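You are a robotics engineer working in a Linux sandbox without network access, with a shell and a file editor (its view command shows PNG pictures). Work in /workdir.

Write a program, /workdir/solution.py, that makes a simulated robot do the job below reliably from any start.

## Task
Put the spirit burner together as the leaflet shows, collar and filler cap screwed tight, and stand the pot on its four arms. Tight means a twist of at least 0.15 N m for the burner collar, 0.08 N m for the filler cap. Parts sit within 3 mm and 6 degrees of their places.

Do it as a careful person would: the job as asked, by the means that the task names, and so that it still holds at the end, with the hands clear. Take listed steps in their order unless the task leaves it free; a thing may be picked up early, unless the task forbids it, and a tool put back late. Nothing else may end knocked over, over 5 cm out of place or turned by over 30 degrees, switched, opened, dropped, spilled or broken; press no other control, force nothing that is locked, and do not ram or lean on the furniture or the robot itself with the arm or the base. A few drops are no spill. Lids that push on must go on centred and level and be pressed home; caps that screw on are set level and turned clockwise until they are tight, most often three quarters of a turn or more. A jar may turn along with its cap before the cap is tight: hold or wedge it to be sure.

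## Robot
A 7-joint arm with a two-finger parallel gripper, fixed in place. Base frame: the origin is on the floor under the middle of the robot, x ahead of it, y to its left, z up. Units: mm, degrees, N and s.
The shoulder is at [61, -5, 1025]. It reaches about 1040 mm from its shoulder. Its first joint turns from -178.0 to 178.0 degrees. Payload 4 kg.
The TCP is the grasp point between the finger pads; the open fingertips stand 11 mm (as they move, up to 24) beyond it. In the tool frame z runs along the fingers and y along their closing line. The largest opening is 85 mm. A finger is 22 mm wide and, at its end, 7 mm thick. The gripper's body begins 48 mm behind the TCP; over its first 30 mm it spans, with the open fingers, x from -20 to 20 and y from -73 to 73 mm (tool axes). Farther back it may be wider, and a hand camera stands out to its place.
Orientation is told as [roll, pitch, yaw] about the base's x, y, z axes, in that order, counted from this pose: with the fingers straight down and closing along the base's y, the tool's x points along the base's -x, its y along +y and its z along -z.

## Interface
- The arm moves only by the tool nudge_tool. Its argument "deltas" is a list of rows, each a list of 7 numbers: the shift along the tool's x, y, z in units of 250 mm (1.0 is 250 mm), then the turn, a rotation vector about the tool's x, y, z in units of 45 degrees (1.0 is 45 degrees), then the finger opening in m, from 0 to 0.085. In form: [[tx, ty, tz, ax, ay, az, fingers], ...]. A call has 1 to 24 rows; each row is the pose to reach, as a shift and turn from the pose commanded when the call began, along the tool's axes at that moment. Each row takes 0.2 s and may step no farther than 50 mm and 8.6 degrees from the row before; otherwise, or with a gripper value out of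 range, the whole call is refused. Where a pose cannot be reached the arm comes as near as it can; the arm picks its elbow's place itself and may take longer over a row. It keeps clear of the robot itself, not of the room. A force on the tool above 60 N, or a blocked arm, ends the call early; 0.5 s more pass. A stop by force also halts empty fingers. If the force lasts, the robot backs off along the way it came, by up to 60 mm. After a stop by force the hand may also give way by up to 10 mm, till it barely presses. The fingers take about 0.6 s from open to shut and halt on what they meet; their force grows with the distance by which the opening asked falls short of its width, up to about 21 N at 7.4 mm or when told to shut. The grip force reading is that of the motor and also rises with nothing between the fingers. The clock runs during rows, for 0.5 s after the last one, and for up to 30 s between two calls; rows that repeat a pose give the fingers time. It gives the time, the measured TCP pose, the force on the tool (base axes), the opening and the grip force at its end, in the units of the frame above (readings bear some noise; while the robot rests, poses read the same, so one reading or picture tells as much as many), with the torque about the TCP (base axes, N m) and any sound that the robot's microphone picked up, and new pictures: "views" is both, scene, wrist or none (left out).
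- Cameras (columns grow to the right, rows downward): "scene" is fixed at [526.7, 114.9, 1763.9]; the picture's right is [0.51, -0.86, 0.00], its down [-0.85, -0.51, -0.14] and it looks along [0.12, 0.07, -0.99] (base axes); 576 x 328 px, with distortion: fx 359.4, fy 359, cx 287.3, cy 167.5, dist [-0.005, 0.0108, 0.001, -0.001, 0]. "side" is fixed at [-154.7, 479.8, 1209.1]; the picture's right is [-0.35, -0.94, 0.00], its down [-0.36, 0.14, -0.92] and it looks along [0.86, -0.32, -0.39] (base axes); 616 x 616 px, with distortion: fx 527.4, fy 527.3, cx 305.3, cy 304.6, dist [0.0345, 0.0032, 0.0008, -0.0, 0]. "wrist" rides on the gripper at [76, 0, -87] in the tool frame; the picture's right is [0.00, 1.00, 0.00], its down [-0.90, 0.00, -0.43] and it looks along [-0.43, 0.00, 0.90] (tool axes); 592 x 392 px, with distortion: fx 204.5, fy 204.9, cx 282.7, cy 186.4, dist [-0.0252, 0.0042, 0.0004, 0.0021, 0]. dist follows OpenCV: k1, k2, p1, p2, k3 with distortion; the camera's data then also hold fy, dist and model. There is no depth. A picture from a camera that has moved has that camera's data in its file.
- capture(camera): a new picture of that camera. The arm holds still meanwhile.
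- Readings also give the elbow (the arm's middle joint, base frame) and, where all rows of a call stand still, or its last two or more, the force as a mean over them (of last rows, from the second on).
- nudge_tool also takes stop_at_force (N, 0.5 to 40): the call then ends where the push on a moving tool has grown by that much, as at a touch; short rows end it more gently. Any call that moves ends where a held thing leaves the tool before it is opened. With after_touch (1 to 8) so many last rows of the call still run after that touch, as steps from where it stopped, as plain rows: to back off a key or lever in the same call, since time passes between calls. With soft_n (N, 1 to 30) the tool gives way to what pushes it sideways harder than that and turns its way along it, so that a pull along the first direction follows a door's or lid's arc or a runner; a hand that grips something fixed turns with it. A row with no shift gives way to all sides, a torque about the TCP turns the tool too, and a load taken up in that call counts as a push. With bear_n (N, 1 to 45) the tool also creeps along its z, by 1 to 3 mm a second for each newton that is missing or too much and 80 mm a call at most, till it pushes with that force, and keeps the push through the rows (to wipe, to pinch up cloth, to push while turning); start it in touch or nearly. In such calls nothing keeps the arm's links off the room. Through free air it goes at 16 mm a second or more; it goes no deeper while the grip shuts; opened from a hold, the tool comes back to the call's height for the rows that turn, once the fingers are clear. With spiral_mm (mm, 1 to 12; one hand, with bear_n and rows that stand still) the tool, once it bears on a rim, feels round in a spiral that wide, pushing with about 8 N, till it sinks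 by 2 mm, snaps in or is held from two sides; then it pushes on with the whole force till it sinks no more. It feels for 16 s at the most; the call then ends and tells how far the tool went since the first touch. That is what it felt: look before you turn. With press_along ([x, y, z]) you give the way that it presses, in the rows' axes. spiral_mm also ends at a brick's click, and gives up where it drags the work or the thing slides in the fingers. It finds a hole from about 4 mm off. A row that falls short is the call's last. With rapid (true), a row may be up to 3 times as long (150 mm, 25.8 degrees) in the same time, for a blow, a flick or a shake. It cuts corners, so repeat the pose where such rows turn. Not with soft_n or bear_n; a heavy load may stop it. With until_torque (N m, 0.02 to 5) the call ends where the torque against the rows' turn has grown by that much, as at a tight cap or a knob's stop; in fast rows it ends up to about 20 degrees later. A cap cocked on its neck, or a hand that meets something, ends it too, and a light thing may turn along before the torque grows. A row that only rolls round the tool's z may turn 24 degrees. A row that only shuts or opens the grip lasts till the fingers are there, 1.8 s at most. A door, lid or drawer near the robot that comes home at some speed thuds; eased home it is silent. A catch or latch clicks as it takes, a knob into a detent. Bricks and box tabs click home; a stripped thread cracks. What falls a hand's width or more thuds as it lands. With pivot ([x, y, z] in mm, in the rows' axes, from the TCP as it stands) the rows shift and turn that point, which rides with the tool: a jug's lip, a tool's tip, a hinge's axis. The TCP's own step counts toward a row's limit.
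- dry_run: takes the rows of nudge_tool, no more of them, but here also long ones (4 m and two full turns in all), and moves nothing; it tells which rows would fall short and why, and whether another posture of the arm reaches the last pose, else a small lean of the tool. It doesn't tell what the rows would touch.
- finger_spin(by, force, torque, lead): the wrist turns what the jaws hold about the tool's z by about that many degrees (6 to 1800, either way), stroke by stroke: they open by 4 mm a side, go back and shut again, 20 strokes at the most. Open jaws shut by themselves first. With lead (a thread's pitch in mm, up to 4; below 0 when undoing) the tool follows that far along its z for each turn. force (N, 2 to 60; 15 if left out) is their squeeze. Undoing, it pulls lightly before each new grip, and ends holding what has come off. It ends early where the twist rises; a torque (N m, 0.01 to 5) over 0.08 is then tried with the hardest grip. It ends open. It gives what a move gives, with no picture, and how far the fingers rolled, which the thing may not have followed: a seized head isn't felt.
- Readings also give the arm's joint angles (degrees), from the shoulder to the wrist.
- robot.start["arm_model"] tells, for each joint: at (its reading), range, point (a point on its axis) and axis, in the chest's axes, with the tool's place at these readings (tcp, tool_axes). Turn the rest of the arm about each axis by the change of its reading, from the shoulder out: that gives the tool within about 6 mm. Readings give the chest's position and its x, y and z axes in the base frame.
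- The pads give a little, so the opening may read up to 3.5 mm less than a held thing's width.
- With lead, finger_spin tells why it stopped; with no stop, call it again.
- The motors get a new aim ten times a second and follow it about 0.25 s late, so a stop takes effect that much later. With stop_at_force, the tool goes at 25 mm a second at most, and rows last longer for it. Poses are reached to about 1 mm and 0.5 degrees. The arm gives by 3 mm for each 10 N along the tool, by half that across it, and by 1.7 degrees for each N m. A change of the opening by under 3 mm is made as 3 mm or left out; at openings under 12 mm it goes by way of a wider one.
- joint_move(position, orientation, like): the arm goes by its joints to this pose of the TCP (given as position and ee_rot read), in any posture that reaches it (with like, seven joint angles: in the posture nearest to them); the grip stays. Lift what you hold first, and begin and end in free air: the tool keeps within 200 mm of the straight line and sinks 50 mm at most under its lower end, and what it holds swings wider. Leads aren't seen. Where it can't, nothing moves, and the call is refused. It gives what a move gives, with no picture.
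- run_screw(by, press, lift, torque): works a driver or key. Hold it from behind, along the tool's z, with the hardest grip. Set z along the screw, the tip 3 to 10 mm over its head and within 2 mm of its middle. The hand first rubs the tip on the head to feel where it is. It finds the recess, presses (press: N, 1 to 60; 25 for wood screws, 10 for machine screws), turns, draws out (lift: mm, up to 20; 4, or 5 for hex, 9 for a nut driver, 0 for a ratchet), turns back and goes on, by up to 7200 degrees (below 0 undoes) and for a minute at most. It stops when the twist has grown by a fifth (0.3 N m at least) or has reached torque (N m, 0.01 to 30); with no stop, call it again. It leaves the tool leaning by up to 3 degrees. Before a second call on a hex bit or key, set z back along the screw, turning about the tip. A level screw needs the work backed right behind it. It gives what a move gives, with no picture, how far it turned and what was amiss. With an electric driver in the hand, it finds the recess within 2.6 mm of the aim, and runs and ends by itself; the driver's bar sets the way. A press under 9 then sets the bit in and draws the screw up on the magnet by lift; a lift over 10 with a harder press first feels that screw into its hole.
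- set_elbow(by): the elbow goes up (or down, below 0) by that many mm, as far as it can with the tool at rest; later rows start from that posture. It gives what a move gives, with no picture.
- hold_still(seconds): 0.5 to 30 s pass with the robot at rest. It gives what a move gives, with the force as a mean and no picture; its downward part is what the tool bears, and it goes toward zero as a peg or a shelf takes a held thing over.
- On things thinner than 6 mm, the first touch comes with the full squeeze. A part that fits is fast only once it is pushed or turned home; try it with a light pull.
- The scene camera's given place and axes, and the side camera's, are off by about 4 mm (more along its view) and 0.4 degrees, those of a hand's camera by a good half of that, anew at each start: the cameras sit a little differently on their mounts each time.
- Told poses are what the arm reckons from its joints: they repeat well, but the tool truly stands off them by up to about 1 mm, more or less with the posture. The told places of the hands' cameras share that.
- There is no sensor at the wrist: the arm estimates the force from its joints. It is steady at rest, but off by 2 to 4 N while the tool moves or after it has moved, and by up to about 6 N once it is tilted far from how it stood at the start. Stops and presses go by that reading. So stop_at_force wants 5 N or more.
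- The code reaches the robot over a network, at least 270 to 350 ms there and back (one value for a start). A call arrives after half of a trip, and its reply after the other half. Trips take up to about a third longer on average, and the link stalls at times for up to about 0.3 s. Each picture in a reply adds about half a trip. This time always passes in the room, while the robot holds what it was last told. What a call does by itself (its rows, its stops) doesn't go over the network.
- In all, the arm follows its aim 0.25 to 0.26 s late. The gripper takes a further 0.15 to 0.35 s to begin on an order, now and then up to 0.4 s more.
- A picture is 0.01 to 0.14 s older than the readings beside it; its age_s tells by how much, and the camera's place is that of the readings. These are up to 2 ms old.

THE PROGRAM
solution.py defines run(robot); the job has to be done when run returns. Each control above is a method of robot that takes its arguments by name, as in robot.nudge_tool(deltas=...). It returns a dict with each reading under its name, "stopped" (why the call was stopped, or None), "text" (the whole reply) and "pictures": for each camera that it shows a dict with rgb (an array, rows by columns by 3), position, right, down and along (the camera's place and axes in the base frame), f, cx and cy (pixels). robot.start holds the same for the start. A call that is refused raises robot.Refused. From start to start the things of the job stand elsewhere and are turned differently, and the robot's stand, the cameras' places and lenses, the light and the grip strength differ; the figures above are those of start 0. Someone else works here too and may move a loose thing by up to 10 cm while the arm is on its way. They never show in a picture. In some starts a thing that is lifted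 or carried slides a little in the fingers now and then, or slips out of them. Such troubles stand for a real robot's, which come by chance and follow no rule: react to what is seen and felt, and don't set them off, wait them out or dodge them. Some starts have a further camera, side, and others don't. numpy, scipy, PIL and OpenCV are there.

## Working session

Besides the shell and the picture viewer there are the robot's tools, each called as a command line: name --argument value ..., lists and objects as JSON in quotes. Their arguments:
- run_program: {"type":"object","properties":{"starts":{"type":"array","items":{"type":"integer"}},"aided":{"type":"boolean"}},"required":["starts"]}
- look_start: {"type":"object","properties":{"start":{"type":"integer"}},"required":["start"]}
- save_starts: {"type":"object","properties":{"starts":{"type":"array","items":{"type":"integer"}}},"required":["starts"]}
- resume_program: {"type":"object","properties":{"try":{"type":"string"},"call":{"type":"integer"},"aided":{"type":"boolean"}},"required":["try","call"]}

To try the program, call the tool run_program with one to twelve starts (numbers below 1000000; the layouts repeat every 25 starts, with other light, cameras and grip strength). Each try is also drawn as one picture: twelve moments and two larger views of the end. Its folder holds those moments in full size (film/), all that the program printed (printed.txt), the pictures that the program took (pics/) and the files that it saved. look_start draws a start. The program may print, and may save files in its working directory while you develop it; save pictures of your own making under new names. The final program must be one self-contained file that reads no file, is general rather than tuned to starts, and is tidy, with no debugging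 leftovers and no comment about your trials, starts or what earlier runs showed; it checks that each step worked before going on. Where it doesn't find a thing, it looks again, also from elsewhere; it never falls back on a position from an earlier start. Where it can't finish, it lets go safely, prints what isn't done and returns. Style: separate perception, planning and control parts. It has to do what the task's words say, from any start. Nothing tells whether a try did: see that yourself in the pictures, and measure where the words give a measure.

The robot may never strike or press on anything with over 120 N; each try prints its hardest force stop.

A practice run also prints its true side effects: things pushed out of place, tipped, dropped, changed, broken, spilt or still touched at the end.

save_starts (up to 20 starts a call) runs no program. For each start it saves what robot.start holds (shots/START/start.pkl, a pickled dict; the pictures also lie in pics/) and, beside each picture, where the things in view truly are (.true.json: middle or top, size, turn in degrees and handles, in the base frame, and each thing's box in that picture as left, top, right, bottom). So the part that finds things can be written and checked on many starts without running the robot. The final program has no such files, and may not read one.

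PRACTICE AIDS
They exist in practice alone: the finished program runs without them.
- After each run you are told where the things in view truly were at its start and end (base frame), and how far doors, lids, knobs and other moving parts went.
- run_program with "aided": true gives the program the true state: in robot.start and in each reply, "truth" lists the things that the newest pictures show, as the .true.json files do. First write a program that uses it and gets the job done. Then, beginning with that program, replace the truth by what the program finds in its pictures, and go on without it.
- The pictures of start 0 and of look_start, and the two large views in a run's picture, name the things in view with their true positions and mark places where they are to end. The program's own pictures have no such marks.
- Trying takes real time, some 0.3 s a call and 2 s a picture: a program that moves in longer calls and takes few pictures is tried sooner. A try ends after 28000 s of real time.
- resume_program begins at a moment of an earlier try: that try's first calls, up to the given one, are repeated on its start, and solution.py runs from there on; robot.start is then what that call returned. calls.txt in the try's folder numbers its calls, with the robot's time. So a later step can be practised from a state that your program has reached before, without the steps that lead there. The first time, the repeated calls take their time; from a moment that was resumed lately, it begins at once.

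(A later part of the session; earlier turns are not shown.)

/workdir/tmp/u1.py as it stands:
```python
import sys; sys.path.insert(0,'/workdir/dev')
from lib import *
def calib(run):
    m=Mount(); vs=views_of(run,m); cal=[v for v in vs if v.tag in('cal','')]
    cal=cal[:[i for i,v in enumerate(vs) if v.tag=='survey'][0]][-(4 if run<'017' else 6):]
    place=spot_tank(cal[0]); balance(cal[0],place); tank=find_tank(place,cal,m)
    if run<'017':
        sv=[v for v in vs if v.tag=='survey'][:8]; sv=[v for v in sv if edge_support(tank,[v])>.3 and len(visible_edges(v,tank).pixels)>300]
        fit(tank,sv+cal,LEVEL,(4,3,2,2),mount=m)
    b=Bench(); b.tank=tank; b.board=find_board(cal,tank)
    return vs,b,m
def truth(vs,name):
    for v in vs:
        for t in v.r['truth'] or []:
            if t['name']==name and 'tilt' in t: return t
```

```bash
cd /workdir && cat src/5_planning.py
```

```text
# ======================================================================================
# Planning
# ======================================================================================

DOWN = np.diag([1.0, -1, -1])
MOST_ROLL = 162
MOST_LEAN = 60
LEAST_REACH, MOST_REACH = 270, 731
STEP, CARRY_STEP = 45, 18
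LIFT = 30
HOVER = 13
SAG = 8
PITCHES = [*np.arange(-180, -20, 7.5), *range(-20, 21, 2), *np.arange(22.5, 180, 7.5)]
POSTURE_LEEWAY = (100, 75, 102, 80, 95, 120, 360)
REGRIP_COST = 4
STROKE = 100
# The board's surroundings are not known. For bands of height over the board: how far beyond its edge the hand may go.
LEEWAY = ((-np.inf, 68, 26), (68, 195, 40), (195, 285, 140))


def pointing_down(heading):
    """The tool's axes with the fingers straight down and the camera's side toward a heading."""
    return turn(Z * heading) @ DOWN


def lean_and_heading(axes):
    lean = turn_between(-Z, axes[:, 2])
    return lean, bearing(turn(-lean) @ axes[:, 0])


def plain_roll(tool):
    """About what the last joint reads at a pose that does not lean."""
    return wrap(lean_and_heading(tool.R)[1] - bearing(tool.p - SHOULDER))


def to_wrist(tool):
    return tool.p - WRIST_LENGTH * tool.axis - SHOULDER


def strain(tool):
    """0 where the arm takes a pose with ease, more near its limits and infinite beyond them."""
    reach = to_wrist(tool)
    length, left = norm(reach), unit(np.cross(Z, reach))
    if not LEAST_REACH < length < MOST_REACH or norm(reach[:2]) < 150:
        return np.inf
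    dip = np.arccos((length ** 2 + FOREARM ** 2 - UPPER_ARM ** 2) / (2 * length * FOREARM))
    forearm = turn(left * np.degrees(dip)) @ unit(reach)
    hinge = np.cross(forearm, tool.axis)
    sense = np.copysign(1, hinge @ left)
    hinge *= sense
    roll = np.degrees(np.arctan2(tool.R[:, 0] @ hinge, tool.R[:, 0] @ np.cross(tool.axis, hinge)))
    roll, bend = max(abs(roll), abs(plain_roll(tool))), angle_between(forearm, tool.axis)
    if roll > MOST_ROLL or bend > 110:
        return np.inf
    swing = angle_between(hinge, left)
    excesses = (roll - 100) / 40, (length - 710) / 25, (bend - 95) / 15, (-sense * bend - 10) / 25, (swing - 45) / 30
    return sum(max(0, excess) for excess in excesses)


def plain_posture(tool):
    """About what the joints read at a pose when the elbow is up and neither shoulder nor wrist is turned over."""
    return np.array([bearing(to_wrist(tool)), 45, 0, 80, 0, 50, plain_roll(tool)])


def within_reach(tool):
    """The pose leaned outward as little as it takes to reach it."""
    outward = np.cross(unit(at_height(tool.p - SHOULDER, 0)), Z)
    leaned = (tool.turned(outward * lean, tool.p) for lean in range(0, 45, 2))
    return next((pose for pose in leaned if norm(to_wrist(pose)) < MOST_REACH - 6), tool)


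def turning(start, goal):
    """The cost of rolling the wrist from one pose to another."""
    return abs(plain_roll(goal) - plain_roll(start)) / 200


def passage(start, goals, joint, step=STEP, swing=8):
    """Poses along straight lines through the goals, turning the way that keeps the last joint in range."""
    poses, roll = [], joint + wrap(plain_roll(start) - joint)
    for goal in goals:
        (lean, heading), (new_lean, new_heading) = lean_and_heading(start.R), lean_and_heading(goal.R)
        change = wrap(new_heading - heading)
        if abs(change) > 20:
            change += 360 * round((plain_roll(goal) - roll - change) / 360)
        count = int(max(norm(goal.p - start.p) / step, np.hypot(change, 1.3 * norm(new_lean - lean)) / swing)) + 1
        for share in np.arange(1, count + 1) / count:
            axes = turn(lean + share * (new_lean - lean)) @ pointing_down(heading + share * change)
            poses.append(Pose(start.p + share * (goal.p - start.p), axes))
        start, roll = goal, roll + change + wrap(plain_roll(goal) - roll - change)
    return poses


def cheapest(options, appraise, patience=400):
    """The best of the options, pairs of a cost and an item. appraise gives an item's further cost and its result.

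    Once one will do, only so many more are tried as patience allows.
    """
    least, best = np.inf, None
    for cost, item in sorted(options, key=lambda option: option[0]):
        patience -= least < np.inf
        if cost >= least or patience < 0:
            break
        further, result = appraise(item)
        if cost + further < least:
            least, best = cost + further, result
    return least, best


@functools.cache
def hand_points(opening):
    """Points all over the hand, and how far each has to stay from the ground."""
    solids = (*fingers(opening).solids, *HAND_BODY)
    margins = [0.6] * 2 + [1.5] * 6 + [8] * (len(solids) - 8)
    points = [s.pose.to_outer(np.vstack([s.corners[:12], s.rims[0][::1 + int(np.sqrt(2 * margin))]]))
              for s, margin in zip(solids, margins)]
    tips = [(x * PAD_HALF_WIDTH, y * (opening / 2 + 4), tip_reach(opening)) for x in (-1, 1) for y in (-1, 1)]
    points[0] = np.vstack([points[0], tips])
    return np.vstack(points), np.concatenate([np.full(len(p), margin) for p, margin in zip(points, margins)])


@functools.cache
def approaches(part):
    """The ways to come at a part: each a hold, the tool's pitch against its line and the tool's pose on the part."""
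    found = []
    for hold in part.holds:
        for closing, pitch in itertools.product(hold.closings, PITCHES):
            way = turn(closing * pitch) @ -hold.line
            axes = np.transpose([np.cross(closing, way), closing, way])
            found.append((hold, pitch, Pose(hold.centre + way * (hold.depth - tip_reach(hold.width)), axes)))
    return found


@functools.cache
def bites(hold, pitch):
    """Where the hold's centre may lie on the pads, with the tool pitched against its line; each with a cost."""
    line = np.linspace(-0.5, 0.5, 25) * hold.length

    def contact(side, depth, angle):
        back, across = depth + line * np.cos(np.radians(angle)), side + line * np.sin(np.radians(angle))
        inside = np.min([PAD_HALF_WIDTH - abs(across), back, PAD_LENGTH - back], axis=0)
        return np.clip(inside / 4, 0, 1).mean() * (inside.max() > 1.5)

    found = []
    for side, deeper in itertools.product((0, -3, 3, -6, 6, -9, 9), np.arange(-9, 9.1, 1.5)):
        share = contact(side, hold.depth + deeper, pitch) / contact(0, hold.depth, 0)
        if share > 0.15:
            cost = 3 * max(0, 1 - share) + (side / 8) ** 2 + abs(deeper) / 10
            found.append((cost, np.array([side, 0, tip_reach(hold.width) - hold.depth - deeper])))
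    # A thin plate that lies flat can only be nipped with the pads' lowest corners.
    if hold.plate and 30 <= abs(pitch) <= 90:
        down = turn(Y * np.copysign(90 - abs(pitch), pitch)) @ Z
        corner = np.array([PAD_HALF_WIDTH * np.sign(round(down[0], 2)), 0, tip_reach(hold.width)])
        found.append((3, corner - 1.1 * down))
    return found


def settings(part, axis, regrip=REGRIP_COST):
    """The tool's leans that set a part down, given its axis in the tool's frame. Each comes with a cost, which counts
    the further grips that it takes to stand the part up."""
    found = []
    for lean in np.arange(-50, 51, 2.5):
        tilt = angle_between(DOWN @ turn(Y * lean) @ axis, Z)
        steep = abs(lean) / 100 + max(0, abs(lean) - 42) / 8
        if tilt < 0.45 * part.tipping:
            found.append((steep + 4 * tilt / part.tipping, lean))
        elif 80 < tilt < 110:
            found.append((steep + regrip + abs(tilt - 92) / 15, lean))
        elif tilt > 170:
            found.append((steep + 2 * regrip + (180 - tilt) / 15, lean))
    return sorted(found)[:5]


@dataclass
class Grip:
    """A part in the hand: its pose in the tool's frame, and whether it goes to its seat, a slot or the board so."""
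    part: Thing
    held: Pose
    width: float
    opening: float
    goal: str
    slid: float = 0

    @property
    def stand_off(self):
        """The tool's step back that takes the fingertips well clear of the part."""
        innermost = self.held.to_outer(self.part.shape.solids[0].corners)[:, 2].min()
        return Pose(Z * (innermost - tip_reach(self.width) - 22))

    @property
    def screwing(self):
        """Whether the part is one that screws on, and lies on the tool's axis."""
        return bool(self.part.torque) and self.held.tilt > 178 and norm(self.held.p[:2]) < 1.2


def probes(part, on_tank):
    """Where to try a part in turn, as offsets in its berth's frame, each with whether to feel round there. Bearing on
    a rim would swing an arm in the fingers or shove the light rack, so an arm is first just tried a little aside."""
    if not on_tank:
        return [(aside, False) for aside in (0 * X, 0.9 * Y, -0.9 * Y, 1.1 * X, 2.2 * X, -1.1 * X)]
    return [(X * aside, False) for aside in (0, 2.6, -2.6, 5) if part in ARMS] + [(0 * X, True)] * 3


def central_grip(part):
    """The plain grip from above."""
    hold = part.holds[0]
    held = Pose(Z * (hold.centre[2] + tip_reach(hold.width) - hold.depth), DOWN)
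    return Grip(part, held, hold.width, hold.width + 12, "seat")


class Planner:
    """Chooses where to look from, how to grip, where to set down and which way to go."""

    def __init__(self, bench):
        self.bench = bench
        self.taken_from = collections.defaultdict(list)

    def trespass(self, points):
        beyond, heights = self.bench.beyond(points), points[:, 2] - self.bench.level
        return sum(beyond[(heights > low) & (heights <= high)].max(initial=free) - free
                   for low, high, free in LEEWAY) / 10

    def crowding(self, points, room, without=None):
        """0 where the points have that much room to all things, more as they come closer, infinite at a touch."""
        gaps = np.array([body.gap(points, room) for body in self.bench.bodies(without)])
        return np.inf if gaps.min() < 0.3 else 3 * ((1 - gaps / room) ** 2).sum()

    def hazard(self, tool, opening, room, without=None):
        points, margins = hand_points(round(opening))
        points = tool.to_outer(points)
        if (points[:, 2] - margins < self.bench.ground(points, 1)).any():
            return np.inf
        return self.crowding(points, room, without)

    def exposure(self, tool, opening, room, without=None):
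        """All that speaks against a pose of the hand."""
        return self.trespass(tool.to_outer(hand_points(round(opening))[0])) + self.hazard(tool, opening, room, without)

    def route(self, start, goal, joint, opening, grip=None):
        """Poses from the start to the goal, no higher than it takes to keep clear."""
        def appraise(vias):
            poses, cost = passage(start, vias, joint, 18), 0
            for tool in poses[:-1]:
                points = tool.to_outer(hand_points(round(opening))[0])
                if grip:
                    load = (tool @ grip.held).to_outer(grip.part.shape.skin)
                    points = np.vstack([points, load, load - Z * SAG])
                low = max(0, self.bench.level + 20 - points[:, 2].min()) / 5
                out_of_reach = not LEAST_REACH - 8 < norm(to_wrist(tool)) < MOST_REACH + 2
                cost += min(self.crowding(points, 22), 300) + (self.trespass(points) + low) / 3 + 100 * out_of_reach
            return cost, passage(start, vias, joint, CARRY_STEP if grip else STEP)

        board, options = self.bench.board.pose, [(0, [goal])]
        inner = np.r_[np.maximum(BOARD_HALF - 100, 0), 0]
        middle = board.to_outer(np.clip(board.to_inner((start.p + goal.p) / 2), -inner, inner))
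        for level in {max(start.p[2], goal.p[2], self.bench.level + rise) for rise in (0, 90, 120, 150, 190, 230)}:
            up, over = (within_reach(Pose(at_height(end.p, level), end.R)) for end in (start, goal))
            turning_round = [within_reach(Pose(at_height(middle, level), end.R)) for end in (start, goal)]
            climb = (2 * level - start.p[2] - goal.p[2]) / 300
            options += [(climb + 0.1, [up, over, goal]), (climb + 1, [up, *turning_round, over, goal])]
        return cheapest(options, appraise)[1]

    def vantage(self, start, point, size, eyes):
        """The best pose for seeing all within a size of a point from one of the eyes, pairs of a cost and a place."""
        outward = np.cross(unit(at_height(point - SHOULDER, 0)), Z)
        around = point + size * np.array([X, -X, Y, -Y, 0 * Z])
        options = []
        for heading, lean in itertools.product(range(0, 360, 30), (0, 15, 30)):
            axes = turn(outward * lean) @ pointing_down(heading)
            extra = lean / 40 + turning(start, Pose(point, axes))
            for cost, eye in eyes:
                x, y, z = (point - eye) @ axes @ CAMERA_MOUNT.R
                if abs(x) < 0.85 * z and 1.6 * size - 0.7 * z < y < 0.6 * z:
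                    options.append((cost + extra, Pose(eye - axes @ CAMERA_MOUNT.p, axes)))

        def appraise(tool):
            cost = strain(tool)
            if cost < np.inf:
                eye = tool.to_outer(CAMERA_MOUNT.p)
                blockers = [Body(fingers(round(FULL_OPENING)), tool),
                            *[body for body in self.bench.bodies() if body.gap(around, 2) == 2]]
                cost += 3 * np.any([body.hides(eye, around) for body in blockers], axis=0).mean()
                cost += self.exposure(tool, FULL_OPENING, 25)
            return cost, tool

        return cheapest(options, appraise)[1]

    def lookouts(self, start, body, count):
        """Poses that show a body from near by and from different sides."""
        point, size = body.middle, max(15, 0.6 * body.shape.radius)
        rays = [turn(Z * side) @ turn(Y * slant) @ Z for slant in (20, 36) for side in range(0, 360, 30)] + [Z]
        chosen, poses = [], []
        for _ in range(count):
            eyes = []
            for ray, rise in itertools.product(rays, (0, 40, 90)):
                apart = min([angle_between(ray, other) for other in chosen] or [20 + angle_between(ray, Z)])
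                eyes.append((max(0, 55 - apart) / 15 + rise / 50, point + ray / ray[2] * (118 + 1.6 * size + rise)))
            tool = self.vantage(poses[-1] if poses else start, point, size, eyes)
            if tool is not None:
                poses.append(tool)
                chosen.append(unit(tool.to_outer(CAMERA_MOUNT.p) - point))
        return poses

    def stations(self, round_number):
        """Two rows of poses that show the board and its edges from above, other ones in each round."""
        board = self.bench.board.pose
        if board.to_inner(SHOULDER)[1] > 0:
            board = board @ upright(0 * Z, 180)
        end, far, swing = ((230, 135, 0), (265, 170, 25), (200, 170, -25))[round_number % 3]
        row = np.linspace(-end, end, 4)
        eyes = [Pose(board.to_outer((x, y, 300)), pointing_down(board.yaw + 90 + angle))
                for xs, y, angle in ((row[::-1], far - 210, swing), (row, far, 0)) for x in xs]
        return [within_reach(eye @ Pose(-CAMERA_MOUNT.p)) for eye in eyes]

    def allot_arms(self):
        """The arms are all alike: shares them out among the free sockets so that the robot is strained least."""
        bench = self.bench
        parts = [part for part in ARMS if part in bench.loose]
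        racked = [bench.loose[part] for part in parts if part in bench.stowed]

        @functools.cache
        def effort(part, body):
            ends = [bench.tank.pose @ part.seat] + [body.pose] * (body in racked)
            holds, steepest, count = (part.holds[:1], 20, 8) if body in racked else (part.holds[:2], 45, 1)
            costs = [abs(pitch) / 30 + sum(strain((end @ tool).shifted(Z * LIFT)) for end in ends)
                     for hold, pitch, tool in approaches(part)
                     if hold in holds and abs(pitch) <= steepest and (body.pose @ tool).tilt > 130]
            return np.minimum(sorted(costs + [10])[:count], 10).mean()

        orders = itertools.permutations(bench.loose[part] for part in parts)
        order = min(orders, key=lambda bodies: sum(map(effort, parts, bodies)))
        bench.loose.update(zip(parts, order))
        bench.stowed = bench.stowed - set(ARMS) | {part for part in parts if bench.loose[part] in racked}

    def grip(self, start, part, body, tries=0):
        """The best grip on a part: one that takes it to its seat, else one that sets it down in a better way. The
        more tries it has had, the more it counts to get on."""
        options, regrip = [], REGRIP_COST * np.clip(tries, 1, 3)
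        self.taken_from[part].append(body.pose)
        for hold, pitch, on_part in approaches(part):
            tool, axes = body.pose @ on_part, on_part.R.T
            lean = 180 - tool.tilt
            if lean > MOST_LEAN:
                continue
            cost = max(strain(tool), strain(tool.shifted(Z * LIFT))) + part.holds.index(hold) / 2 + lean / 50
            cost += turning(start, tool) + 4 * abs(tool.R[2, 1])
            cost += self.trespass(tool.to_outer(hand_points(round(min(hold.width + 14, FULL_OPENING)))[0]))
            standing = body.pose.tilt < 5 and abs(pitch) <= 30
            slender = not part.tipping and abs(pitch) <= 50
            if hold.line[2] and (standing or slender):
                options.append((cost + abs(pitch) / 30 + bool(pitch and part.torque), (hold, pitch, axes, "seat")))
            if slender and part in ARMS and part not in self.bench.stowed:
                options.append((cost + abs(pitch) / 30 + regrip, (hold, pitch, axes, "slot")))
            for further, _ in settings(part, axes[:, 2], regrip)[:1]:
                options.append((cost + regrip + further, (hold, pitch, axes, "board")))
        return cheapest(options, lambda option: self.appraise_grip(part, body, *option), 60)[1]

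    def appraise_grip(self, part, body, hold, pitch, axes, goal):
        """The cost and the grip for the best place of the part on the pads, with the tool turned as given."""
        def appraise(option):
            place, spare = option
            wide = min(hold.width + spare, FULL_OPENING)
            grip = Grip(part, Pose(place - axes @ hold.centre, axes), hold.width, wide, goal)
            tool = body.pose @ grip.held.inverse()
            for opening, back in ((grip.width, 0), (grip.width + 6, 0), (wide, 0), (wide, 12), (wide, 30)):
                points, margins = hand_points(round(opening))
                points = tool.to_outer(points - Z * back)
                if (points[:, 2] - margins < self.bench.ground(points, 1)).any():
                    return np.inf, None
                if opening > grip.width and body.gap(points, 2) < 2:
                    return np.inf, None
            return max(self.hazard(tool.shifted(tool.axis * -back), wide, 6, part) for back in (0, 15, 35)), grip

        options = [(bite_cost + spare_cost, (place, spare)) for bite_cost, place in bites(hold, pitch)
                   for spare_cost, spare in ((0, 14), (0.6, 8)) if not (goal == "seat" and place[0] and part.torque)]
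        cost, grip = cheapest(options, appraise, 12)
        if grip and goal != "board":
            berths = [self.bench.seat(part)] if goal == "seat" else self.bench.free_slots(part)
            docking = self.docking(body.pose @ grip.held.inverse(), grip, berths, patience=0)[0]
            cost += docking if part.keyed or docking == np.inf else 0
        return cost, grip

    def docking(self, start, grip, berths, patience=72):
        """The cost of the best of the berths for a gripped part, and that berth with the part turned the best way.
        For a part that screws on, that is where each stroke begins."""
        part, options = grip.part, []
        for berth, yaw in itertools.product(berths, [0] if part.keyed else range(0, 360, 5 if grip.screwing else 15)):
            berth = replace(berth, seat=berth.seat @ upright(0 * Z, yaw))
            tool = berth.host.pose @ berth.seat @ grip.held.inverse()
            options.append((turning(start, tool) / 2, (berth, tool)))

        def appraise(option):
            berth, tool = option
            poses = [tool.turned(-Z * angle, tool.p) for angle in (np.linspace(0, STROKE, 5) if grip.screwing else [0])]
            cost = max(map(strain, [*poses, tool.shifted(Z * (berth.entry + HOVER - berth.seat.p[2]))]))
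            if cost < np.inf:
                cost += max(self.exposure(pose, grip.width + 12, 8, part) for pose in poses)
            return cost, berth

        return cheapest(options, appraise, patience)

    def resting(self, start, grip):
        """The tool's pose for setting a part down on a free spot of the board, as nearly upright as may be."""
        part, bench = grip.part, self.bench
        places = bench.board.pose.to_outer(grid(*(BOARD_HALF - 45), 25).reshape(-1, 3))
        free = np.min([body.shape.distance(body.pose.to_inner(places + Z * 4)) for body in bench.bodies(part)], axis=0)
        costs = norm(places - start.p) / 400 + np.maximum(0, part.shape.radius + 55 - free) / 15
        costs += np.maximum(0, bench.beyond(places) + 90) / 50
        hand, margins = hand_points(round(grip.width))
        options = []
        for cost, lean in settings(part, grip.held.axis) or [(0, 0)]:
            leaning = Pose(R=DOWN @ turn(Y * lean))
            body = Body(part.shape, leaning @ grip.held)
            foot = body.corners[:, 2].min()
            lowest = min(foot, (leaning.to_outer(hand)[:, 2] - margins).min())
            leaning = leaning.shifted(-at_height(body.pose.to_outer(part.shape.heart), lowest))
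            for index, heading in itertools.product(np.argsort(costs)[:30], range(0, 360, 30)):
                tool = upright(places[index], heading) @ leaning
                total = cost + (foot - lowest) / 5 + costs[index] + turning(start, tool)
                options.append((total, (tool, places[index])))

        def appraise(option):
            tool, place = option
            body = Body(part.shape, tool @ grip.held)
            cost = max(strain(tool), strain(tool.shifted(Z * 60)))
            if cost < np.inf:
                cost += self.exposure(tool.shifted(Z), grip.opening, 20, part) + self.crowding(body.corners, 25, part)
            if cost < np.inf and body.pose.tilt > 60:
                side = bearing(body.pose.axis)
                slanting = Pose(R=turn(Y * 47) @ pointing_down(180))
                next_grip = upright(place + Z * 32 + direction(side) * 18, side) @ slanting
                cost += min(6, strain(next_grip) + self.exposure(next_grip, grip.opening, 10, part))
                cost += 3 * sum(norm(body.pose.p - pose.p) < 50 and angle_between(body.pose.axis, pose.axis) < 40
                                for pose in self.taken_from[part])
            return cost, tool

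        return cheapest(options, appraise)[1]
```

```bash
cd /workdir && cat src/7_control.py; sed -n 1,200p src/8_job.py
```

```text
# ======================================================================================
# Control
# ======================================================================================


class Mishap(Exception):
    """A step went wrong in a way that a fresh look and another try may mend."""


class Arm:
    """Moves the tool through poses of the base frame and keeps the latest readings."""

    def __init__(self, robot):
        self.robot = robot
        self.mount = Mount()
        self.reading = robot.start
        self.aim = self.tool
        self.opening = min(FULL_OPENING, self.width)

    @property
    def tool(self):
        angles = Rotation.from_euler("xyz", self.reading["ee_rot"], degrees=True)
        return Pose(self.reading["position"], angles.as_matrix() @ pointing_down(180))

    @property
    def width(self):
        return self.reading["gripper_width"]

    @property
    def force(self):
        return np.array(self.reading.get("mean force") or self.reading["ft_force"])

    @property
    def roll(self):
        return self.reading["joint angles"][6]

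    @property
    def contorted(self):
        return (np.abs(self.reading["joint angles"] - plain_posture(self.tool)) > POSTURE_LEEWAY).any()

    @property
    def stopped(self):
        return self.reading.get("stopped") or ""

    def view(self):
        """The hand camera's picture of where the arm now stands."""
        pictures = self.reading.get("pictures") or {}
        picture = pictures.get("wrist") or self.robot.capture(camera="wrist")["pictures"]["wrist"]
        return View(picture, self.mount, self.tool, self.width)

    def order(self, name, **arguments):
        try:
            self.reading = getattr(self.robot, name)(**arguments)
        except self.robot.Refused as refusal:
            raise Mishap(f"the robot refused: {refusal}") from None

    def rows(self, poses):
        steps = [self.aim.inverse() @ pose for pose in poses]
        return [[*map(float, np.r_[step.p / 250, turn_vector(step.R) / 45, self.opening / 1000])] for step in steps]

    def send(self, poses, look=False, **options):
        """Runs through the poses, one a row. Tells whether the tool got to the last one."""
        for first in range(0, len(poses), 24):
            batch = poses[first:first + 24]
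            views = "wrist" if look and first + 24 >= len(poses) else "none"
            self.order("nudge_tool", deltas=self.rows(batch), views=views, **options)
            goal, tool = batch[-1], self.tool
            miss, twist = tool.p - goal.p, turn_vector(tool.R @ goal.R.T)
            # The readings scatter about the commanded pose, so a small miss moves the reckoning only a little.
            trust = 1 if self.reading["stopped"] or norm(miss) > 1.5 or norm(twist) > 1 else 0.25
            self.aim = Pose(goal.p + trust * miss, turn(trust * twist) @ goal.R)
            if self.reading["stopped"] or norm(miss) > 5 or norm(twist) > 3:
                return False
        return True

    def move(self, *goals, step=STEP, look=False, **options):
        poses = passage(self.aim, goals, self.roll, step)
        return self.send(poses + poses[-1:], look, **options)

    def unwind(self, level, heading):
        """Rises to a level in free air and there goes over into the plain posture, facing a heading."""
        self.move(within_reach(Pose(at_height(self.aim.p, level), self.aim.R)), step=CARRY_STEP)
        for reach in (450, 520, 380):
            goal = Pose(at_height(SHOULDER + direction(heading) * reach, level), pointing_down(heading))
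            with contextlib.suppress(Mishap):
                self.order("joint_move", position=goal.p.tolist(), orientation=[0, 0, float(wrap(heading - 180))],
                           like=plain_posture(goal).tolist())
                break
        self.aim = self.tool

    def set_opening(self, opening):
        self.opening = float(np.clip(opening, 0, FULL_OPENING))
        self.send([self.aim] * 3)

    def feel_down(self):
        """Bears down and feels round for a way in."""
        self.send([self.aim] * 3, bear_n=10, spiral_mm=4, press_along=[*map(float, -Z @ self.aim.R)])
        self.aim = self.tool

    def spin(self, angle, torque):
        """Makes a stroke on a thread, clockwise or, below 0, back. Tells whether it met the torque."""
        self.order("finger_spin", by=angle, lead=float(np.copysign(THREAD_LEAD, angle)), torque=torque)
        self.aim, self.opening = self.tool, self.width
        return "twist" in self.stopped


# ======================================================================================
# The job
# ======================================================================================


class Stuck(Exception):
    """The job cannot be finished."""


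class Job:
    """Takes the parts in the leaflet's order: finds each, brings it to its seat and checks that it sits there."""

    def __init__(self, robot):
        self.arm, self.bench = Arm(robot), Bench()
        self.planner = Planner(self.bench)
        self.grip = None
        self.surveys = 0
        self.rejected = collections.defaultdict(list)
        self.tries = collections.Counter()
        self.done = set()

    @property
    def load(self):
        """The body of the part in the hand."""
        return Body(self.grip.part.shape, self.arm.tool @ self.grip.held)

    # ---- Getting about and looking

    def travel(self, goal, look=False):
        arm = self.arm
        for may_unwind in (True, True, False):
            poses = self.planner.route(arm.aim, goal, arm.roll, arm.opening, self.grip)
            arrived = arm.send(poses + poses[-1:], look)
            if arm.stopped:
                raise Mishap(arm.stopped)
            if may_unwind and arm.contorted:
                arm.unwind(self.bench.level + 340, bearing(self.bench.board.pose.p - SHOULDER))
            elif arrived:
                return
        raise Mishap("the arm fell short")

    def look_from(self, poses):
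        self.arm.opening = FULL_OPENING
        views = []
        for pose in poses:
            try:
                self.travel(pose, look=True)
            except Mishap:
                if self.arm.stopped:
                    raise
            views.append(self.arm.view())
        return views

    def glance(self, place, heading):
        """A view from high up, for when nothing is yet known of the bench."""
        arm = self.arm
        goal = within_reach(Pose(place, pointing_down(heading)))
        level = max(arm.aim.p[2], place[2])
        if arm.contorted:
            arm.unwind(level, bearing(arm.aim.p - SHOULDER))
        above = [Pose(at_height(end.p, level), pointing_down(lean_and_heading(end.R)[1])) for end in (arm.aim, goal)]
        arm.move(*map(within_reach, above), goal, look=True)
        return arm.view()

    def arrive(self):
        """Finds the tank and the board, and learns from the tank how the hand's camera sits."""
        arm, pictures = self.arm, self.arm.reading["pictures"]
        arm.opening, level = FULL_OPENING, arm.aim.p[2]
        fixed = [View(pictures[name]) for name in pictures if name != "wrist"]
        sweep = (self.glance(at_height(SHOULDER + direction(side) * reach, level), side)
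                 for reach in (450, 620) for side in (0, 40, -40, 80, -80))
        for view in itertools.chain(fixed, [arm.view()], sweep):
            place = spot_tank(view)
            if place is not None:
                outward = bearing(place - SHOULDER)
                view = self.glance(place + Z * 290 - direction(outward) * 30, outward)
                place = spot_tank(view)
            if place is None:
                continue
            balance(view, place)
            views = [view]
            views += [self.glance(place + Z * 200 + direction(outward + side) * 110, outward) for side in (90, -90)]
            views += [self.glance(place + Z * 90, outward + side) for side in (0, 90, -90)]
            tank = find_tank(place, views, arm.mount)
            print('tank', tank.pose.p, tank.pose.yaw, edge_support(tank, views), arm.mount.pose.p)  # dev
            if edge_support(tank, views) > 0.55:
                self.bench.tank, self.bench.board = tank, find_board(views, tank)
                return
            arm.mount.pose = CAMERA_MOUNT
        raise Stuck("the tank was not found")

    def survey(self):
        TAG[0] = 'survey'  # dev
        views = self.look_from(self.planner.stations(self.surveys))
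        self.surveys += 1
        self.follow_tank(nearest_views(views, self.bench.tank.middle), firmly=False)
        take_stock(views, self.bench, self.rejected)
        self.planner.allot_arms()
        dev_stock(self)  # dev

    def follow_tank(self, views, firmly=True):
        """Brings the tank's pose up to date, and tells whether it stood where it was thought to stand."""
        bench = self.bench
        others = list(bench.things().values()) + ([self.load] if self.grip else [])
        tank = track_tank(bench.tank.pose, views, others)
        support, change = edge_support(tank, views, others), bench.tank.pose.inverse() @ tank.pose
        print('   tank moved', tank.pose.p - bench.tank.pose.p, wrap(tank.pose.yaw - bench.tank.pose.yaw), support)  # dev
        if support > 0.5:
            still = norm(change.p) < 3 and abs(change.yaw) < 3
            if firmly or not still:
                bench.tank.pose = tank.pose
            return still
        place, views = bench.tank.pose.p, []
        for side in (-40, 40):
            self.travel(within_reach(Pose(place + Z * 230, pointing_down(bearing(place - SHOULDER) + side))), look=True)
            views.append(self.arm.view())
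        places = [found for found in map(spot_tank, views) if found is not None]
        tanks = [find_tank(at_height(found, bench.level), views) for found in places + [place]]
        bench.tank.pose = max(tanks, key=lambda body: edge_support(body, views)).pose
        if edge_support(bench.tank, views) < 0.35:
            raise Stuck("the tank is no longer to be seen")
        return False

    def locate(self, part):
        """The part as it lies now, seen from near by, and those views."""
        bench = self.bench
        for attempt in range(5):
            if part not in bench.things():
                self.survey()
            body = bench.things().get(part)
            if body is None:
                continue
            TAG[0] = 'locate ' + part.name  # dev
            views, others = self.look_from(self.planner.lookouts(self.arm.aim, body, 3)), bench.bodies(part)
            if not views:
                share = 0
            elif part in bench.stowed:
                body, share = fit_stowed(part, body.pose, views, others), 1
            elif bench.seated.pop(part, None):
                body, share = fit(body, views, FREE, others=others), 1
            else:
                body, share, _ = recognise(part, body.pose.to_outer(part.shape.heart), views, bench)
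            support = edge_support(body, views, [bench.board, *others])
            dev_found(self, part, body, share, support)  # dev
            if share > 0.1 and min(support / 0.42, (share + support) / 0.95) > clarity(part, body) - 0.04 * attempt:
                bench.loose[part] = body
                return body, views
            self.rejected[part].append(bench.loose.pop(part, body).middle)
            bench.stowed.discard(part)
        raise Stuck(f"the {part.name} was not found")

    # ---- Taking and leaving

    def pick(self, part, body, views):
        arm, bench = self.arm, self.bench
        grip = self.planner.grip(arm.aim, part, body, self.tries[part])
        if grip is None:
            raise Mishap("there is no room to grip it")
        print('   grip', grip.goal, grip.held.p, grip.held.tilt, grip.width, grip.opening)  # dev
        TAG[0] = 'pick ' + part.name  # dev
        arm.opening = grip.opening
        self.travel(within_reach(body.pose @ grip.held.inverse() @ grip.stand_off), look=True)
        others, last, unloaded = [bench.board, *bench.bodies(part)], [arm.view()], arm.force[2]
        still = fit(Body(part.shape, body.pose), last, (2, 2, FIXED, FIXED, FIXED, FIXED), (3, 2), others)
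        print('   still', still.pose.p - body.pose.p, edge_support(still, last, others))  # dev
        if edge_support(still, last, others) < 0.3 * clarity(part, body):
            raise Mishap("it is no longer there")
        fit(body, views + last, (2, 2, FIXED, FIXED, FIXED, FIXED), (2, 2), others)
        tool = body.pose @ grip.held.inverse()
        if not arm.move(tool, step=5, stop_at_force=8) and norm(arm.aim.p - tool.p) > 3:
            raise Mishap("the fingers met something")
        # To get a flat thing the fingertips have to feel for the ground.
        if not arm.stopped and body.corners[:, 2].max() < bench.ground(body.middle) + 6.5:
            arm.move(tool.shifted(-Z * 9), step=1, stop_at_force=6)
        if arm.stopped:
            arm.move(arm.aim.shifted(Z * 0.8))
        grip.held = grip.held.shifted(arm.tool.to_inner(tool.p) * (1, 0, 1))
        arm.set_opening(0)
        if abs(arm.width - grip.width + 0.5) > min(3 + grip.width / 25, 0.7 * grip.width):
            self.rejected[part].append(body.middle)
            raise Mishap("the fingers did not close on it")
        grip.width, self.grip = arm.width, grip
        self.lift(last, unloaded)

    def lift(self, views, unloaded):
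        """Lifts the part just gripped, and puts it back if the tank or its holder comes up with it. The views and the
        force unloaded are from just before the grip."""
        arm, bench, part = self.arm, self.bench, self.grip.part
        holder, start = bench.holder(part), arm.aim
        del bench.loose[part]
        bench.stowed.discard(part)
        TAG[0] = 'lift ' + part.name  # dev
        arm.move(start.shifted(Z * LIFT), step=10, look=holder is not None)
        if arm.stopped:
            raise Mishap(arm.stopped)
        heavy = bench.over_tank((start @ self.grip.held).p) and arm.force[2] < unloaded - 6
        if holder: print('   holder', still_shown(holder, views), still_shown(holder, [arm.view()]))  # dev
        if heavy or holder and still_shown(holder, [arm.view()]) < still_shown(holder, views) / 2:
            arm.move(start, step=3)
            if heavy and part.torque:
```

```bash
cd /workdir && sed -n 200,440p src/8_job.py
```

```text
            if heavy and part.torque:
                bench.seated[part] = part.seat
            self.let_go()
            raise Mishap("what it stands in came up with it")

    def holds(self):
        return self.grip is not None and self.arm.width > self.grip.width - min(3, self.grip.width / 2)

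    def check_grip(self):
        """Looks whether the part still lies in the fingers as it did, and takes note if it has slid."""
        if not self.holds():
            raise Mishap("it slipped out of the fingers")
        grip, view = self.grip, self.arm.view()
        drop = slide(grip.part.shape, grip.held, view)
        if drop: print('   SLID', drop)  # dev
        grip.held, grip.slid = grip.held.shifted(-Z * drop @ view.tool.R), grip.slid + drop
        dev_hand(self)  # dev

    def let_go(self):
        """Opens the fingers and draws them off what they held."""
        arm, grip = self.arm, self.grip
        arm.set_opening(max(arm.width, grip.width + 10))
        self.grip = None
        arm.move(within_reach(arm.aim @ grip.stand_off), step=10)

    def follow_host(self, host):
        """Checks the part in the hand and the tank or holder under it. Tells whether that has stood still."""
        self.check_grip()
        if host is self.bench.tank:
            return self.follow_tank([self.arm.view()])
        before = host.pose
        fit(host, [self.arm.view()], STANDING, others=[self.load])
        return norm(host.pose.p - before.p) < 3

    def dock(self, berths):
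        """Lowers the part in the hand into one of the berths, searching for the way in if it stands on a rim."""
        arm, grip = self.arm, self.grip
        berth = self.planner.docking(arm.aim, grip, berths)[1]
        if berth is None:
            raise Mishap("its place cannot be reached so")
        depth, on_tank = berth.seat.p[2] + THREAD_DEPTH * bool(grip.part.torque), berth.host is self.bench.tank

        def tool_at(aside, level):
            on_host = Pose(at_height(berth.seat.to_outer(aside), level), berth.seat.R)
            return berth.host.pose @ on_host @ grip.held.inverse()

        def height():
            return berth.host.pose.to_inner(self.load.pose.p)[2]

        TAG[0] = 'dock ' + grip.part.name  # dev
        for aside, feel in probes(grip.part, on_tank):
            for _ in range(3):
                self.travel(tool_at(aside, berth.entry + HOVER), look=True)
                if self.follow_host(berth.host):
                    break
            arm.move(tool_at(aside, berth.entry + 5), step=3, stop_at_force=7)
            if not arm.stopped:
                arm.move(tool_at(aside, depth - 2.5 - grip.slid), step=1.5, stop_at_force=7)
            print('   PROBE' if aside.any() else '   down', aside, berth.host.pose.to_inner((arm.tool @ grip.held).p) - at_height(berth.seat.p, depth))  # dev
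            if feel and self.holds() and height() > berth.rim - 2:
                arm.feel_down()
                print('   SPIRAL', berth.host.pose.to_inner((arm.tool @ grip.held).p) - at_height(berth.seat.p, depth))  # dev
            if height() < berth.entry - (3 if on_tank else 12) or not self.holds():
                return
            arm.move(arm.aim.shifted(Z * max(6, berth.entry + HOVER - height())), step=5)
        raise Mishap("it did not go down into its place")

    def lay_down(self):
        """Puts the part in the hand on a free spot of the board."""
        arm = self.arm
        TAG[0] = 'rest ' + self.grip.part.name  # dev
        tool = self.planner.resting(arm.aim, self.grip)
        if tool is None:
            raise Stuck(f"there is no room to set the {self.grip.part.name} down")
        self.travel(tool.shifted(Z * 25), look=True)
        self.check_grip()
        if arm.move(tool.shifted(Z * 6), step=3, stop_at_force=8):
            arm.move(tool.shifted(-Z * 0.3), step=1.2, stop_at_force=7)
        if not self.holds():
            raise Mishap("it slipped out of the fingers")

    def put_aside(self, slots):
        """Leaves the part in the hand in one of the slots, or else on the board."""
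        part = self.grip.part
        if self.planner.docking(self.arm.aim, self.grip, slots)[1]:
            self.dock(slots)
            self.bench.stowed.add(part)
        else:
            self.lay_down()
        self.bench.loose[part] = self.load
        self.let_go()

    def free_hand(self):
        """After a mishap: gets the hand empty and up from the bench."""
        arm, bench = self.arm, self.bench
        if self.grip and (self.grip.part in bench.seated or not self.holds()):
            self.let_go()
        elif not self.grip and arm.opening == 0:
            arm.set_opening(arm.width + 14)
        rise = np.clip(bench.level + 130 - arm.aim.p[2], 0, 60)
        arm.move(within_reach(arm.aim.shifted(rise * (Z if self.grip else -arm.aim.axis))), step=10)
        if self.grip:
            self.put_aside([])

    # ---- Putting together

    def take_hold(self, part):
        """Brings the open fingers from above round a part that stands on its thread."""
        arm, grip = self.arm, central_grip(part)
        berth = self.planner.docking(arm.aim, grip, [self.bench.seat(part)])[1]
        if berth is None:
            raise Stuck(f"the {part.name} cannot be reached from above")
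        on_tank = (berth.seat @ grip.held.inverse()).shifted(Z * THREAD_DEPTH)
        arm.opening = grip.opening
        self.travel(within_reach(self.bench.tank.pose @ on_tank @ grip.stand_off), look=True)
        if not self.follow_tank([arm.view()]) or not arm.move(self.bench.tank.pose @ on_tank, step=5, stop_at_force=8):
            raise Mishap("the fingers did not get round it")
        self.grip = grip

    def screw(self, part, loosen):
        """Turns a part that stands on its thread, stroke by stroke, and tells whether it got tight."""
        arm = self.arm
        TAG[0] = 'screw ' + part.name  # dev
        if self.grip and not self.grip.screwing:
            self.let_go()
        if not self.grip:
            self.take_hold(part)
        start = arm.aim
        for _ in range(2 * loosen):
            arm.set_opening(self.grip.opening)
            arm.move(start.turned(-Z * STROKE, start.p))
            arm.spin(-STROKE, 2 * part.torque)
        for stroke in range(16):
            if stroke or loosen:
                arm.opening = max(arm.opening, self.grip.width + 10)
                arm.move(start.shifted(-Z * min(THREAD_DEPTH, THREAD_LEAD * stroke * STROKE / 360)))
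            if arm.spin(STROKE, part.torque):
                print('   tight after', stroke + 1)  # dev
                return True
        return False

    def inspect(self, part):
        """Looks from two sides whether a part sits on its seat. If not, notes where it is instead."""
        bench = self.bench
        TAG[0] = 'check ' + part.name  # dev
        bench.seated[part] = part.seat
        views = self.look_from(self.planner.lookouts(self.arm.aim, bench.things()[part], 2))
        self.follow_tank(views)
        body, shift, angle, support = off_seat(part, views, bench)
        there = is_there(part, body, views, bench.bodies(part))
        print('   SITS', shift @ bench.tank.pose.R, angle, support, there)  # dev
        if there and norm(shift) < 2.8 and angle < 5.5:
            return True
        print(f"{part.name}: it does not sit in its place")
        if there and support > 0.55 and (norm(shift[:2]) < 5 or not part.torque):
            bench.seated[part] = bench.tank.pose.inverse() @ body.pose
        else:
            bench.loose[part] = Body(part.shape, bench.tank.pose @ bench.seated.pop(part))
        return False

    def advance(self, part):
        """Takes a part to its seat, or as far toward it as one grip allows."""
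        bench = self.bench
        caught = bool(part.torque) and part in bench.seated
        if not caught:
            self.pick(part, *self.locate(part))
            if self.grip.goal != "seat":
                self.put_aside(bench.free_slots(part) if self.grip.goal == "slot" else [])
                return
            self.dock([bench.seat(part)])
        bench.seated[part] = part.seat
        fast = not part.torque or (caught or self.holds()) and self.screw(part, loosen=caught)
        if self.grip:
            self.let_go()
        if self.inspect(part) and fast:
            self.done.add(part)

    def recover(self, part):
        """After a mishap: empties the hand and takes stock anew. A lost part may have fallen into its place."""
        self.free_hand()
        if part not in self.bench.loose and self.inspect(part) and not part.torque:
            self.done.add(part)
        self.survey()

    def next_part(self):
        """The leaflet's next part. An arm that lies about goes before those in the rack, unless it proves hard."""
        left = [part for part in PARTS if part not in self.done]
        if left[0] not in ARMS:
            return left[0]
        return min((part for part in left if part in ARMS),
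                   key=lambda part: 4.5 if part in self.bench.stowed else self.tries[part])

    def assemble(self):
        in_order = True
        while len(self.done) < len(PARTS):
            if in_order:
                part = self.next_part()
            self.tries[part] += 1
            if self.tries[part] > 12:
                raise Stuck(f"the {part.name} could not be put in its place")
            print('=====', part.name)  # dev
            try:
                if in_order:
                    self.advance(part)
                else:
                    self.recover(part)
                    in_order = True
            except Mishap as mishap:
                print(f"{part.name}: {mishap}")
                in_order = False

    def withdraw(self):
        """Leaves whatever the hand holds on the board and lifts the hand clear."""
        arm = self.arm
        with contextlib.suppress(Mishap, Stuck):
            if self.grip:
                self.free_hand()
        with contextlib.suppress(Mishap):
            if self.grip:
                arm.move(arm.aim.shifted(-Z * 200), step=5, stop_at_force=8)
                self.let_go()
            arm.move(within_reach(arm.aim.shifted(Z * 100)), step=20)


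def run(robot):
    job = Job(robot)
    try:
        job.arrive()
        job.survey()
        job.assemble()
        print("The burner is together and the pot stands on it.")
    except Exception as reason:  # Whatever went wrong, the hand still has to let go and get clear.
        print(f"Stopped: {reason}. Not done:", ", ".join(part.name for part in PARTS if part not in job.done))
    job.withdraw()
```

```bash
cd /workdir && ls runs | tail -30; cat dev/ev2.sh; cat dev/e12.py; cat tmp/x7.py; cat tmp/x8.py; cat dev/lib.py
```

```text
027_start230
027_start231
027_start232
027_start233
027_start234
027_start235
028_start236
028_start237
028_start238
028_start239
028_start240
028_start241
028_start242
028_start243
028_start244
028_start245
028_start246
028_start247
029_start248
029_start249
029_start250
029_start251
029_start252
029_start253
029_start254
029_start255
029_start256
029_start257
029_start258
029_start259
#!/bin/bash
grep -v '^  #' /workdir/runs/$1/log.txt | grep -v '=====\|tank moved\|^tank\|SITS.*True\|hand truth.*[0-9]$\|dropped\|does not sit\|holder\|tight\|stock:  MISSING \[\]' | sed 's/wick tube/T/g; s/wind guard/G/g; s/  */ /g; s/\[ /[/g; s/ \]/]/g; s/\b0\././g; s/^ //' | cut -c1-80 | tr '\n' ';' | cut -c1-${2:-2500}; echo


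# ---- drop experiment
_travel=Job.travel
def travel(self,goal,look=False):
    arm=self.arm
    if self.grip and self.grip.goal=='seat' and self.drops.get(self.grip.part):
        part=self.grip.part; self.drops[part]-=1; self.tries[part]=0
        poses=self.planner.route(arm.aim,goal,arm.roll,arm.opening,self.grip)
        k=self.rs.randint(len(poses)//4,len(poses)*4//5+1)
        if k>12: arm.send(poses[:k-12]); poses=poses[k-12:]; k=12
        path=(poses+poses[-1:]*6)[:k+5]; rows=arm.rows(path); arm.opening=min(85,self.grip.width+16)
        for r in rows[k:]: r[6]=arm.opening/1000
        arm.order('nudge_tool',deltas=rows,views='none'); arm.aim=arm.tool
        print('DROP',part.name,k,len(poses),self.bench.tank.pose.to_inner((arm.aim@self.grip.held).p))
        self.grip=None; self.dropped=part.name
        raise Mishap('dropped')
    _travel(self,goal,look)
Job.travel=travel
_survey=Job.survey
def survey(self):
    dropped=getattr(self,'dropped',None); self.dropped=None
    _survey(self)
    if dropped:
        part=[p for p in PARTS if p.name==dropped][0]
        if part in ARMS:
            known=[b.middle for p,b in self.bench.things().items() if p in ARMS and (p in self.bench.seated or p in self.bench.stowed)]
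            seen=[t for _,r in LOG[-8:] for t in r['truth'] or [] if t['name']=='pot arm' and all(norm(k-t['centre'])>8 for k in known)]
            t=seen[-1] if seen else None
        else: t=TRUTH.get({'pot':'one cup pot'}.get(part.name,part.name))
        if t:
            print('LIES',part.name,self.bench.tank.pose.to_inner(t['centre']),t['tilt'],dev_err(part,self.bench.things()[part]) if part in self.bench.things() else 'MISSING')
            if part not in self.bench.things():
                TAG[0]='lies '+part.name
                self.look_from(self.planner.lookouts(self.arm.aim,Body(part.shape,Pose(np.array(t['centre'])-part.shape.middle)),3))
Job.survey=survey
def run(robot):
    job=Job(robot); job.drops={}
    job.arrive(); job.survey()
    job.rs=np.random.RandomState(int(abs(job.bench.tank.pose.p[0])*1000)%100000)
    job.drops={TUBE:2,PARTS[5]:2}; job.done=set(PARTS[6:])
    for _ in range(4):
        try: job.assemble(); break
        except Stuck as e:
            p=job.next_part(); print('STUCK',e); job.done.add(p)
            if p.name=='burner collar': job.done.add(PARTS[3])
            if p in ARMS: job.done.add(PARTS[-1])
            job.withdraw()
    job.withdraw()
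import sys; sys.path.insert(0,'/workdir/tmp')
from u1 import *
out=[]
for d in sorted(glob.glob('/workdir/runs/02[0-8]_start*')):
    run=os.path.basename(d)
    if not os.path.exists(d+'/log.pkl'): continue
    txt=open(d+'/log.txt').read()
    if not any(k in txt for k in('LIES wi','wick tube: it does','wind guard: it does')): continue
    try: vs,b,m=calib(run)
    except Exception as e: print(run,e); continue
    for pi in (0,5):
        part=PARTS[pi]; n=0; seen=[]
        first=[k for k,v in enumerate(vs) if v.tag.endswith(part.name)]
        if not first: continue
        for k in range(first[0],first[-1]):
            if vs[k].tag=='survey' and vs[k-1].tag!='survey' and all(v.tag=='survey' for v in vs[k:k+8]):
                sv=vs[k:k+8]; t=truth(sv,part.name)
                if not t: continue
                c=np.array(t['centre'],float)
                if norm(Body(part.shape,b.tank.pose@part.seat).middle-c)<6 or sum(norm(c-s)<5 for s in seen)>=2: continue
                seen.append(c)
                close=[v for v in vs[k+8:k+11] if v.tag=='locate '+part.name and v.contains(v.project(c),60) and norm(v.camera.p-c)<260]
                seated={p:p.seat for p in PARTS[:pi]}; b.seated=seated; b.loose={}
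                tk=track_tank(b.tank.pose,nearest_views(sv,b.tank.middle),list(b.things().values())).pose
                pk=lambda vv:[(v.r['pictures']['wrist'],v.tool.p,v.tool.R,v.opening) for v in vv]
                out.append(dict(run=run,part=pi,t=t,m=(m.pose.p,m.pose.R,m.gains),tank=(tk.p,tk.R),board=(b.board.pose.p,b.board.pose.R),survey=pk(sv),close=pk(close) if len(close)==3 else []))
                print(len(out)-1,run,part.name,tk.to_inner(c).round(),t['tilt'],len(close),flush=True)
pickle.dump(out,open('/workdir/tmp/steel.pkl','wb'))
import sys; sys.path.insert(0,'/workdir/dev')
from lib import *
import collections
cv2.setNumThreads(1)
C=pickle.load(open('/workdir/tmp/steel.pkl','rb'))
def case(i):
    c=C[i]; m=Mount(); m.pose=Pose(*c['m'][:2]); m.gains=c['m'][2]; b=Bench(); b.tank=Body(TANK,Pose(*c['tank'])); b.board=Body(BOARD,Pose(*c['board']))
    b.seated={p:p.seat for p in PARTS[:c['part']]}
    mk=lambda vv:[View(pic,m,Pose(p,R),o) for pic,p,R,o in vv]
    return PARTS[c['part']],c['t'],mk(c['survey']),mk(c['close']),b
if __name__=='__main__':
  for i in ([int(x) for x in sys.argv[2:]] or range(len(C)))[int(sys.argv[1])::2]:
    p,t,sv,cl,b=case(i); tc=np.array(t['centre'],float); t0=time.time()
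    take_stock(sv,b,collections.defaultdict(list)); s='MISSING'
    if p in b.loose: s=f'e{norm(b.loose[p].middle-tc):.0f} t{b.loose[p].pose.tilt:.0f}'
    if cl:
        place=b.loose[p].pose.to_outer(p.shape.heart) if p in b.loose and norm(b.loose[p].middle-tc)<40 else tc+(4,-4,0)
        body,share,sup=recognise(p,place,cl,b); s+=f" close e{norm(body.middle-tc):.0f} t{body.pose.tilt:.0f} {share:.2f} {sup:.2f}"
    print(i,C[i]['run'][-3:],p.name[5:],b.tank.pose.to_inner(tc).round().astype(int),t['tilt'],'|',s,f'{time.time()-t0:.0f}s',flush=True)
import glob,pickle,sys,os,time
_src=''.join(l for f in sorted(glob.glob('/workdir/src/*.py')) for l in open(f) if not l.rstrip().endswith('# dev'))
open(f'/workdir/tmp/built{os.getpid()}.tmp','w').write(_src); os.replace(f'/workdir/tmp/built{os.getpid()}.tmp','/workdir/tmp/built.py')
sys.path.insert(0,'/workdir/tmp')
from built import *
import built
from mont import mont,gam
np.set_printoptions(precision=2,suppress=True,linewidth=170)
R0=np.diag([-1.,1.,-1.])
def tool_of(r): return Pose(r['position'],Rotation.from_euler('xyz',r['ee_rot'],degrees=True).as_matrix()@R0)
def views_of(run,mount=None):
    mount=mount or Mount(); out=[]
    for tag,r in pickle.load(open(f'/workdir/runs/{run}/log.pkl','rb')):
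        if 'wrist' in r['pictures']:
            v=View(r['pictures']['wrist'],mount,tool_of(r),r['gripper_width']); v.tag=tag; v.r=r; out.append(v)
    return out
def show(v,bodies,half=None,size=320,centre=None,others=(),g=0.75):
    c=bodies[0].middle if centre is None else centre
    half=half or bodies[0].shape.radius*1.5; uv=v.project(c); k=size/2/(half*(v.focal[0]/max(v.camera.to_inner(c)[2],1)))
    M=np.array([[k,0,size/2-k*uv[0]],[0,k,size/2-k*uv[1]]])
    im=gam(cv2.warpAffine(np.ascontiguousarray(v.rgb[...,::-1]),M,(size,size),flags=cv2.INTER_CUBIC),g)
    for b in bodies:
        for u in visible_edges(v,b,others).pixels@M[:,:2].T+M[:,2]: cv2.circle(im,tuple(np.round(u*8).astype(int)),7,(255,40,0),-1,cv2.LINE_AA,3)
    return im
```

```bash
cd /workdir && dev/ev2.sh 029_start257 170 | tail -40; echo ------; dev/ev2.sh 029_start258 170 | tail -40
```

```text
FOUND T err [-.7 -.2 -.8] tilt 1/0 1.00 .69;grip seat [. . 59.5] 180.00 12 26;still [.13 .22 .] .68;DROP T 12 16 [-.58 -.48 60.77];SITS [.25 .95 -2.11] 1.49 .27 False;LIE

------
FOUND T err [-1.2 -.2 -1.] tilt 0/0 1.00 .73;grip seat [. . 59.5] 180.00 12 26;still [.09 -.31 .] .70;DROP T 12 16 [.25 .63 60.2];SITS [-1.4 -.64 -1.09] 1.95 .22 False;LI
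```

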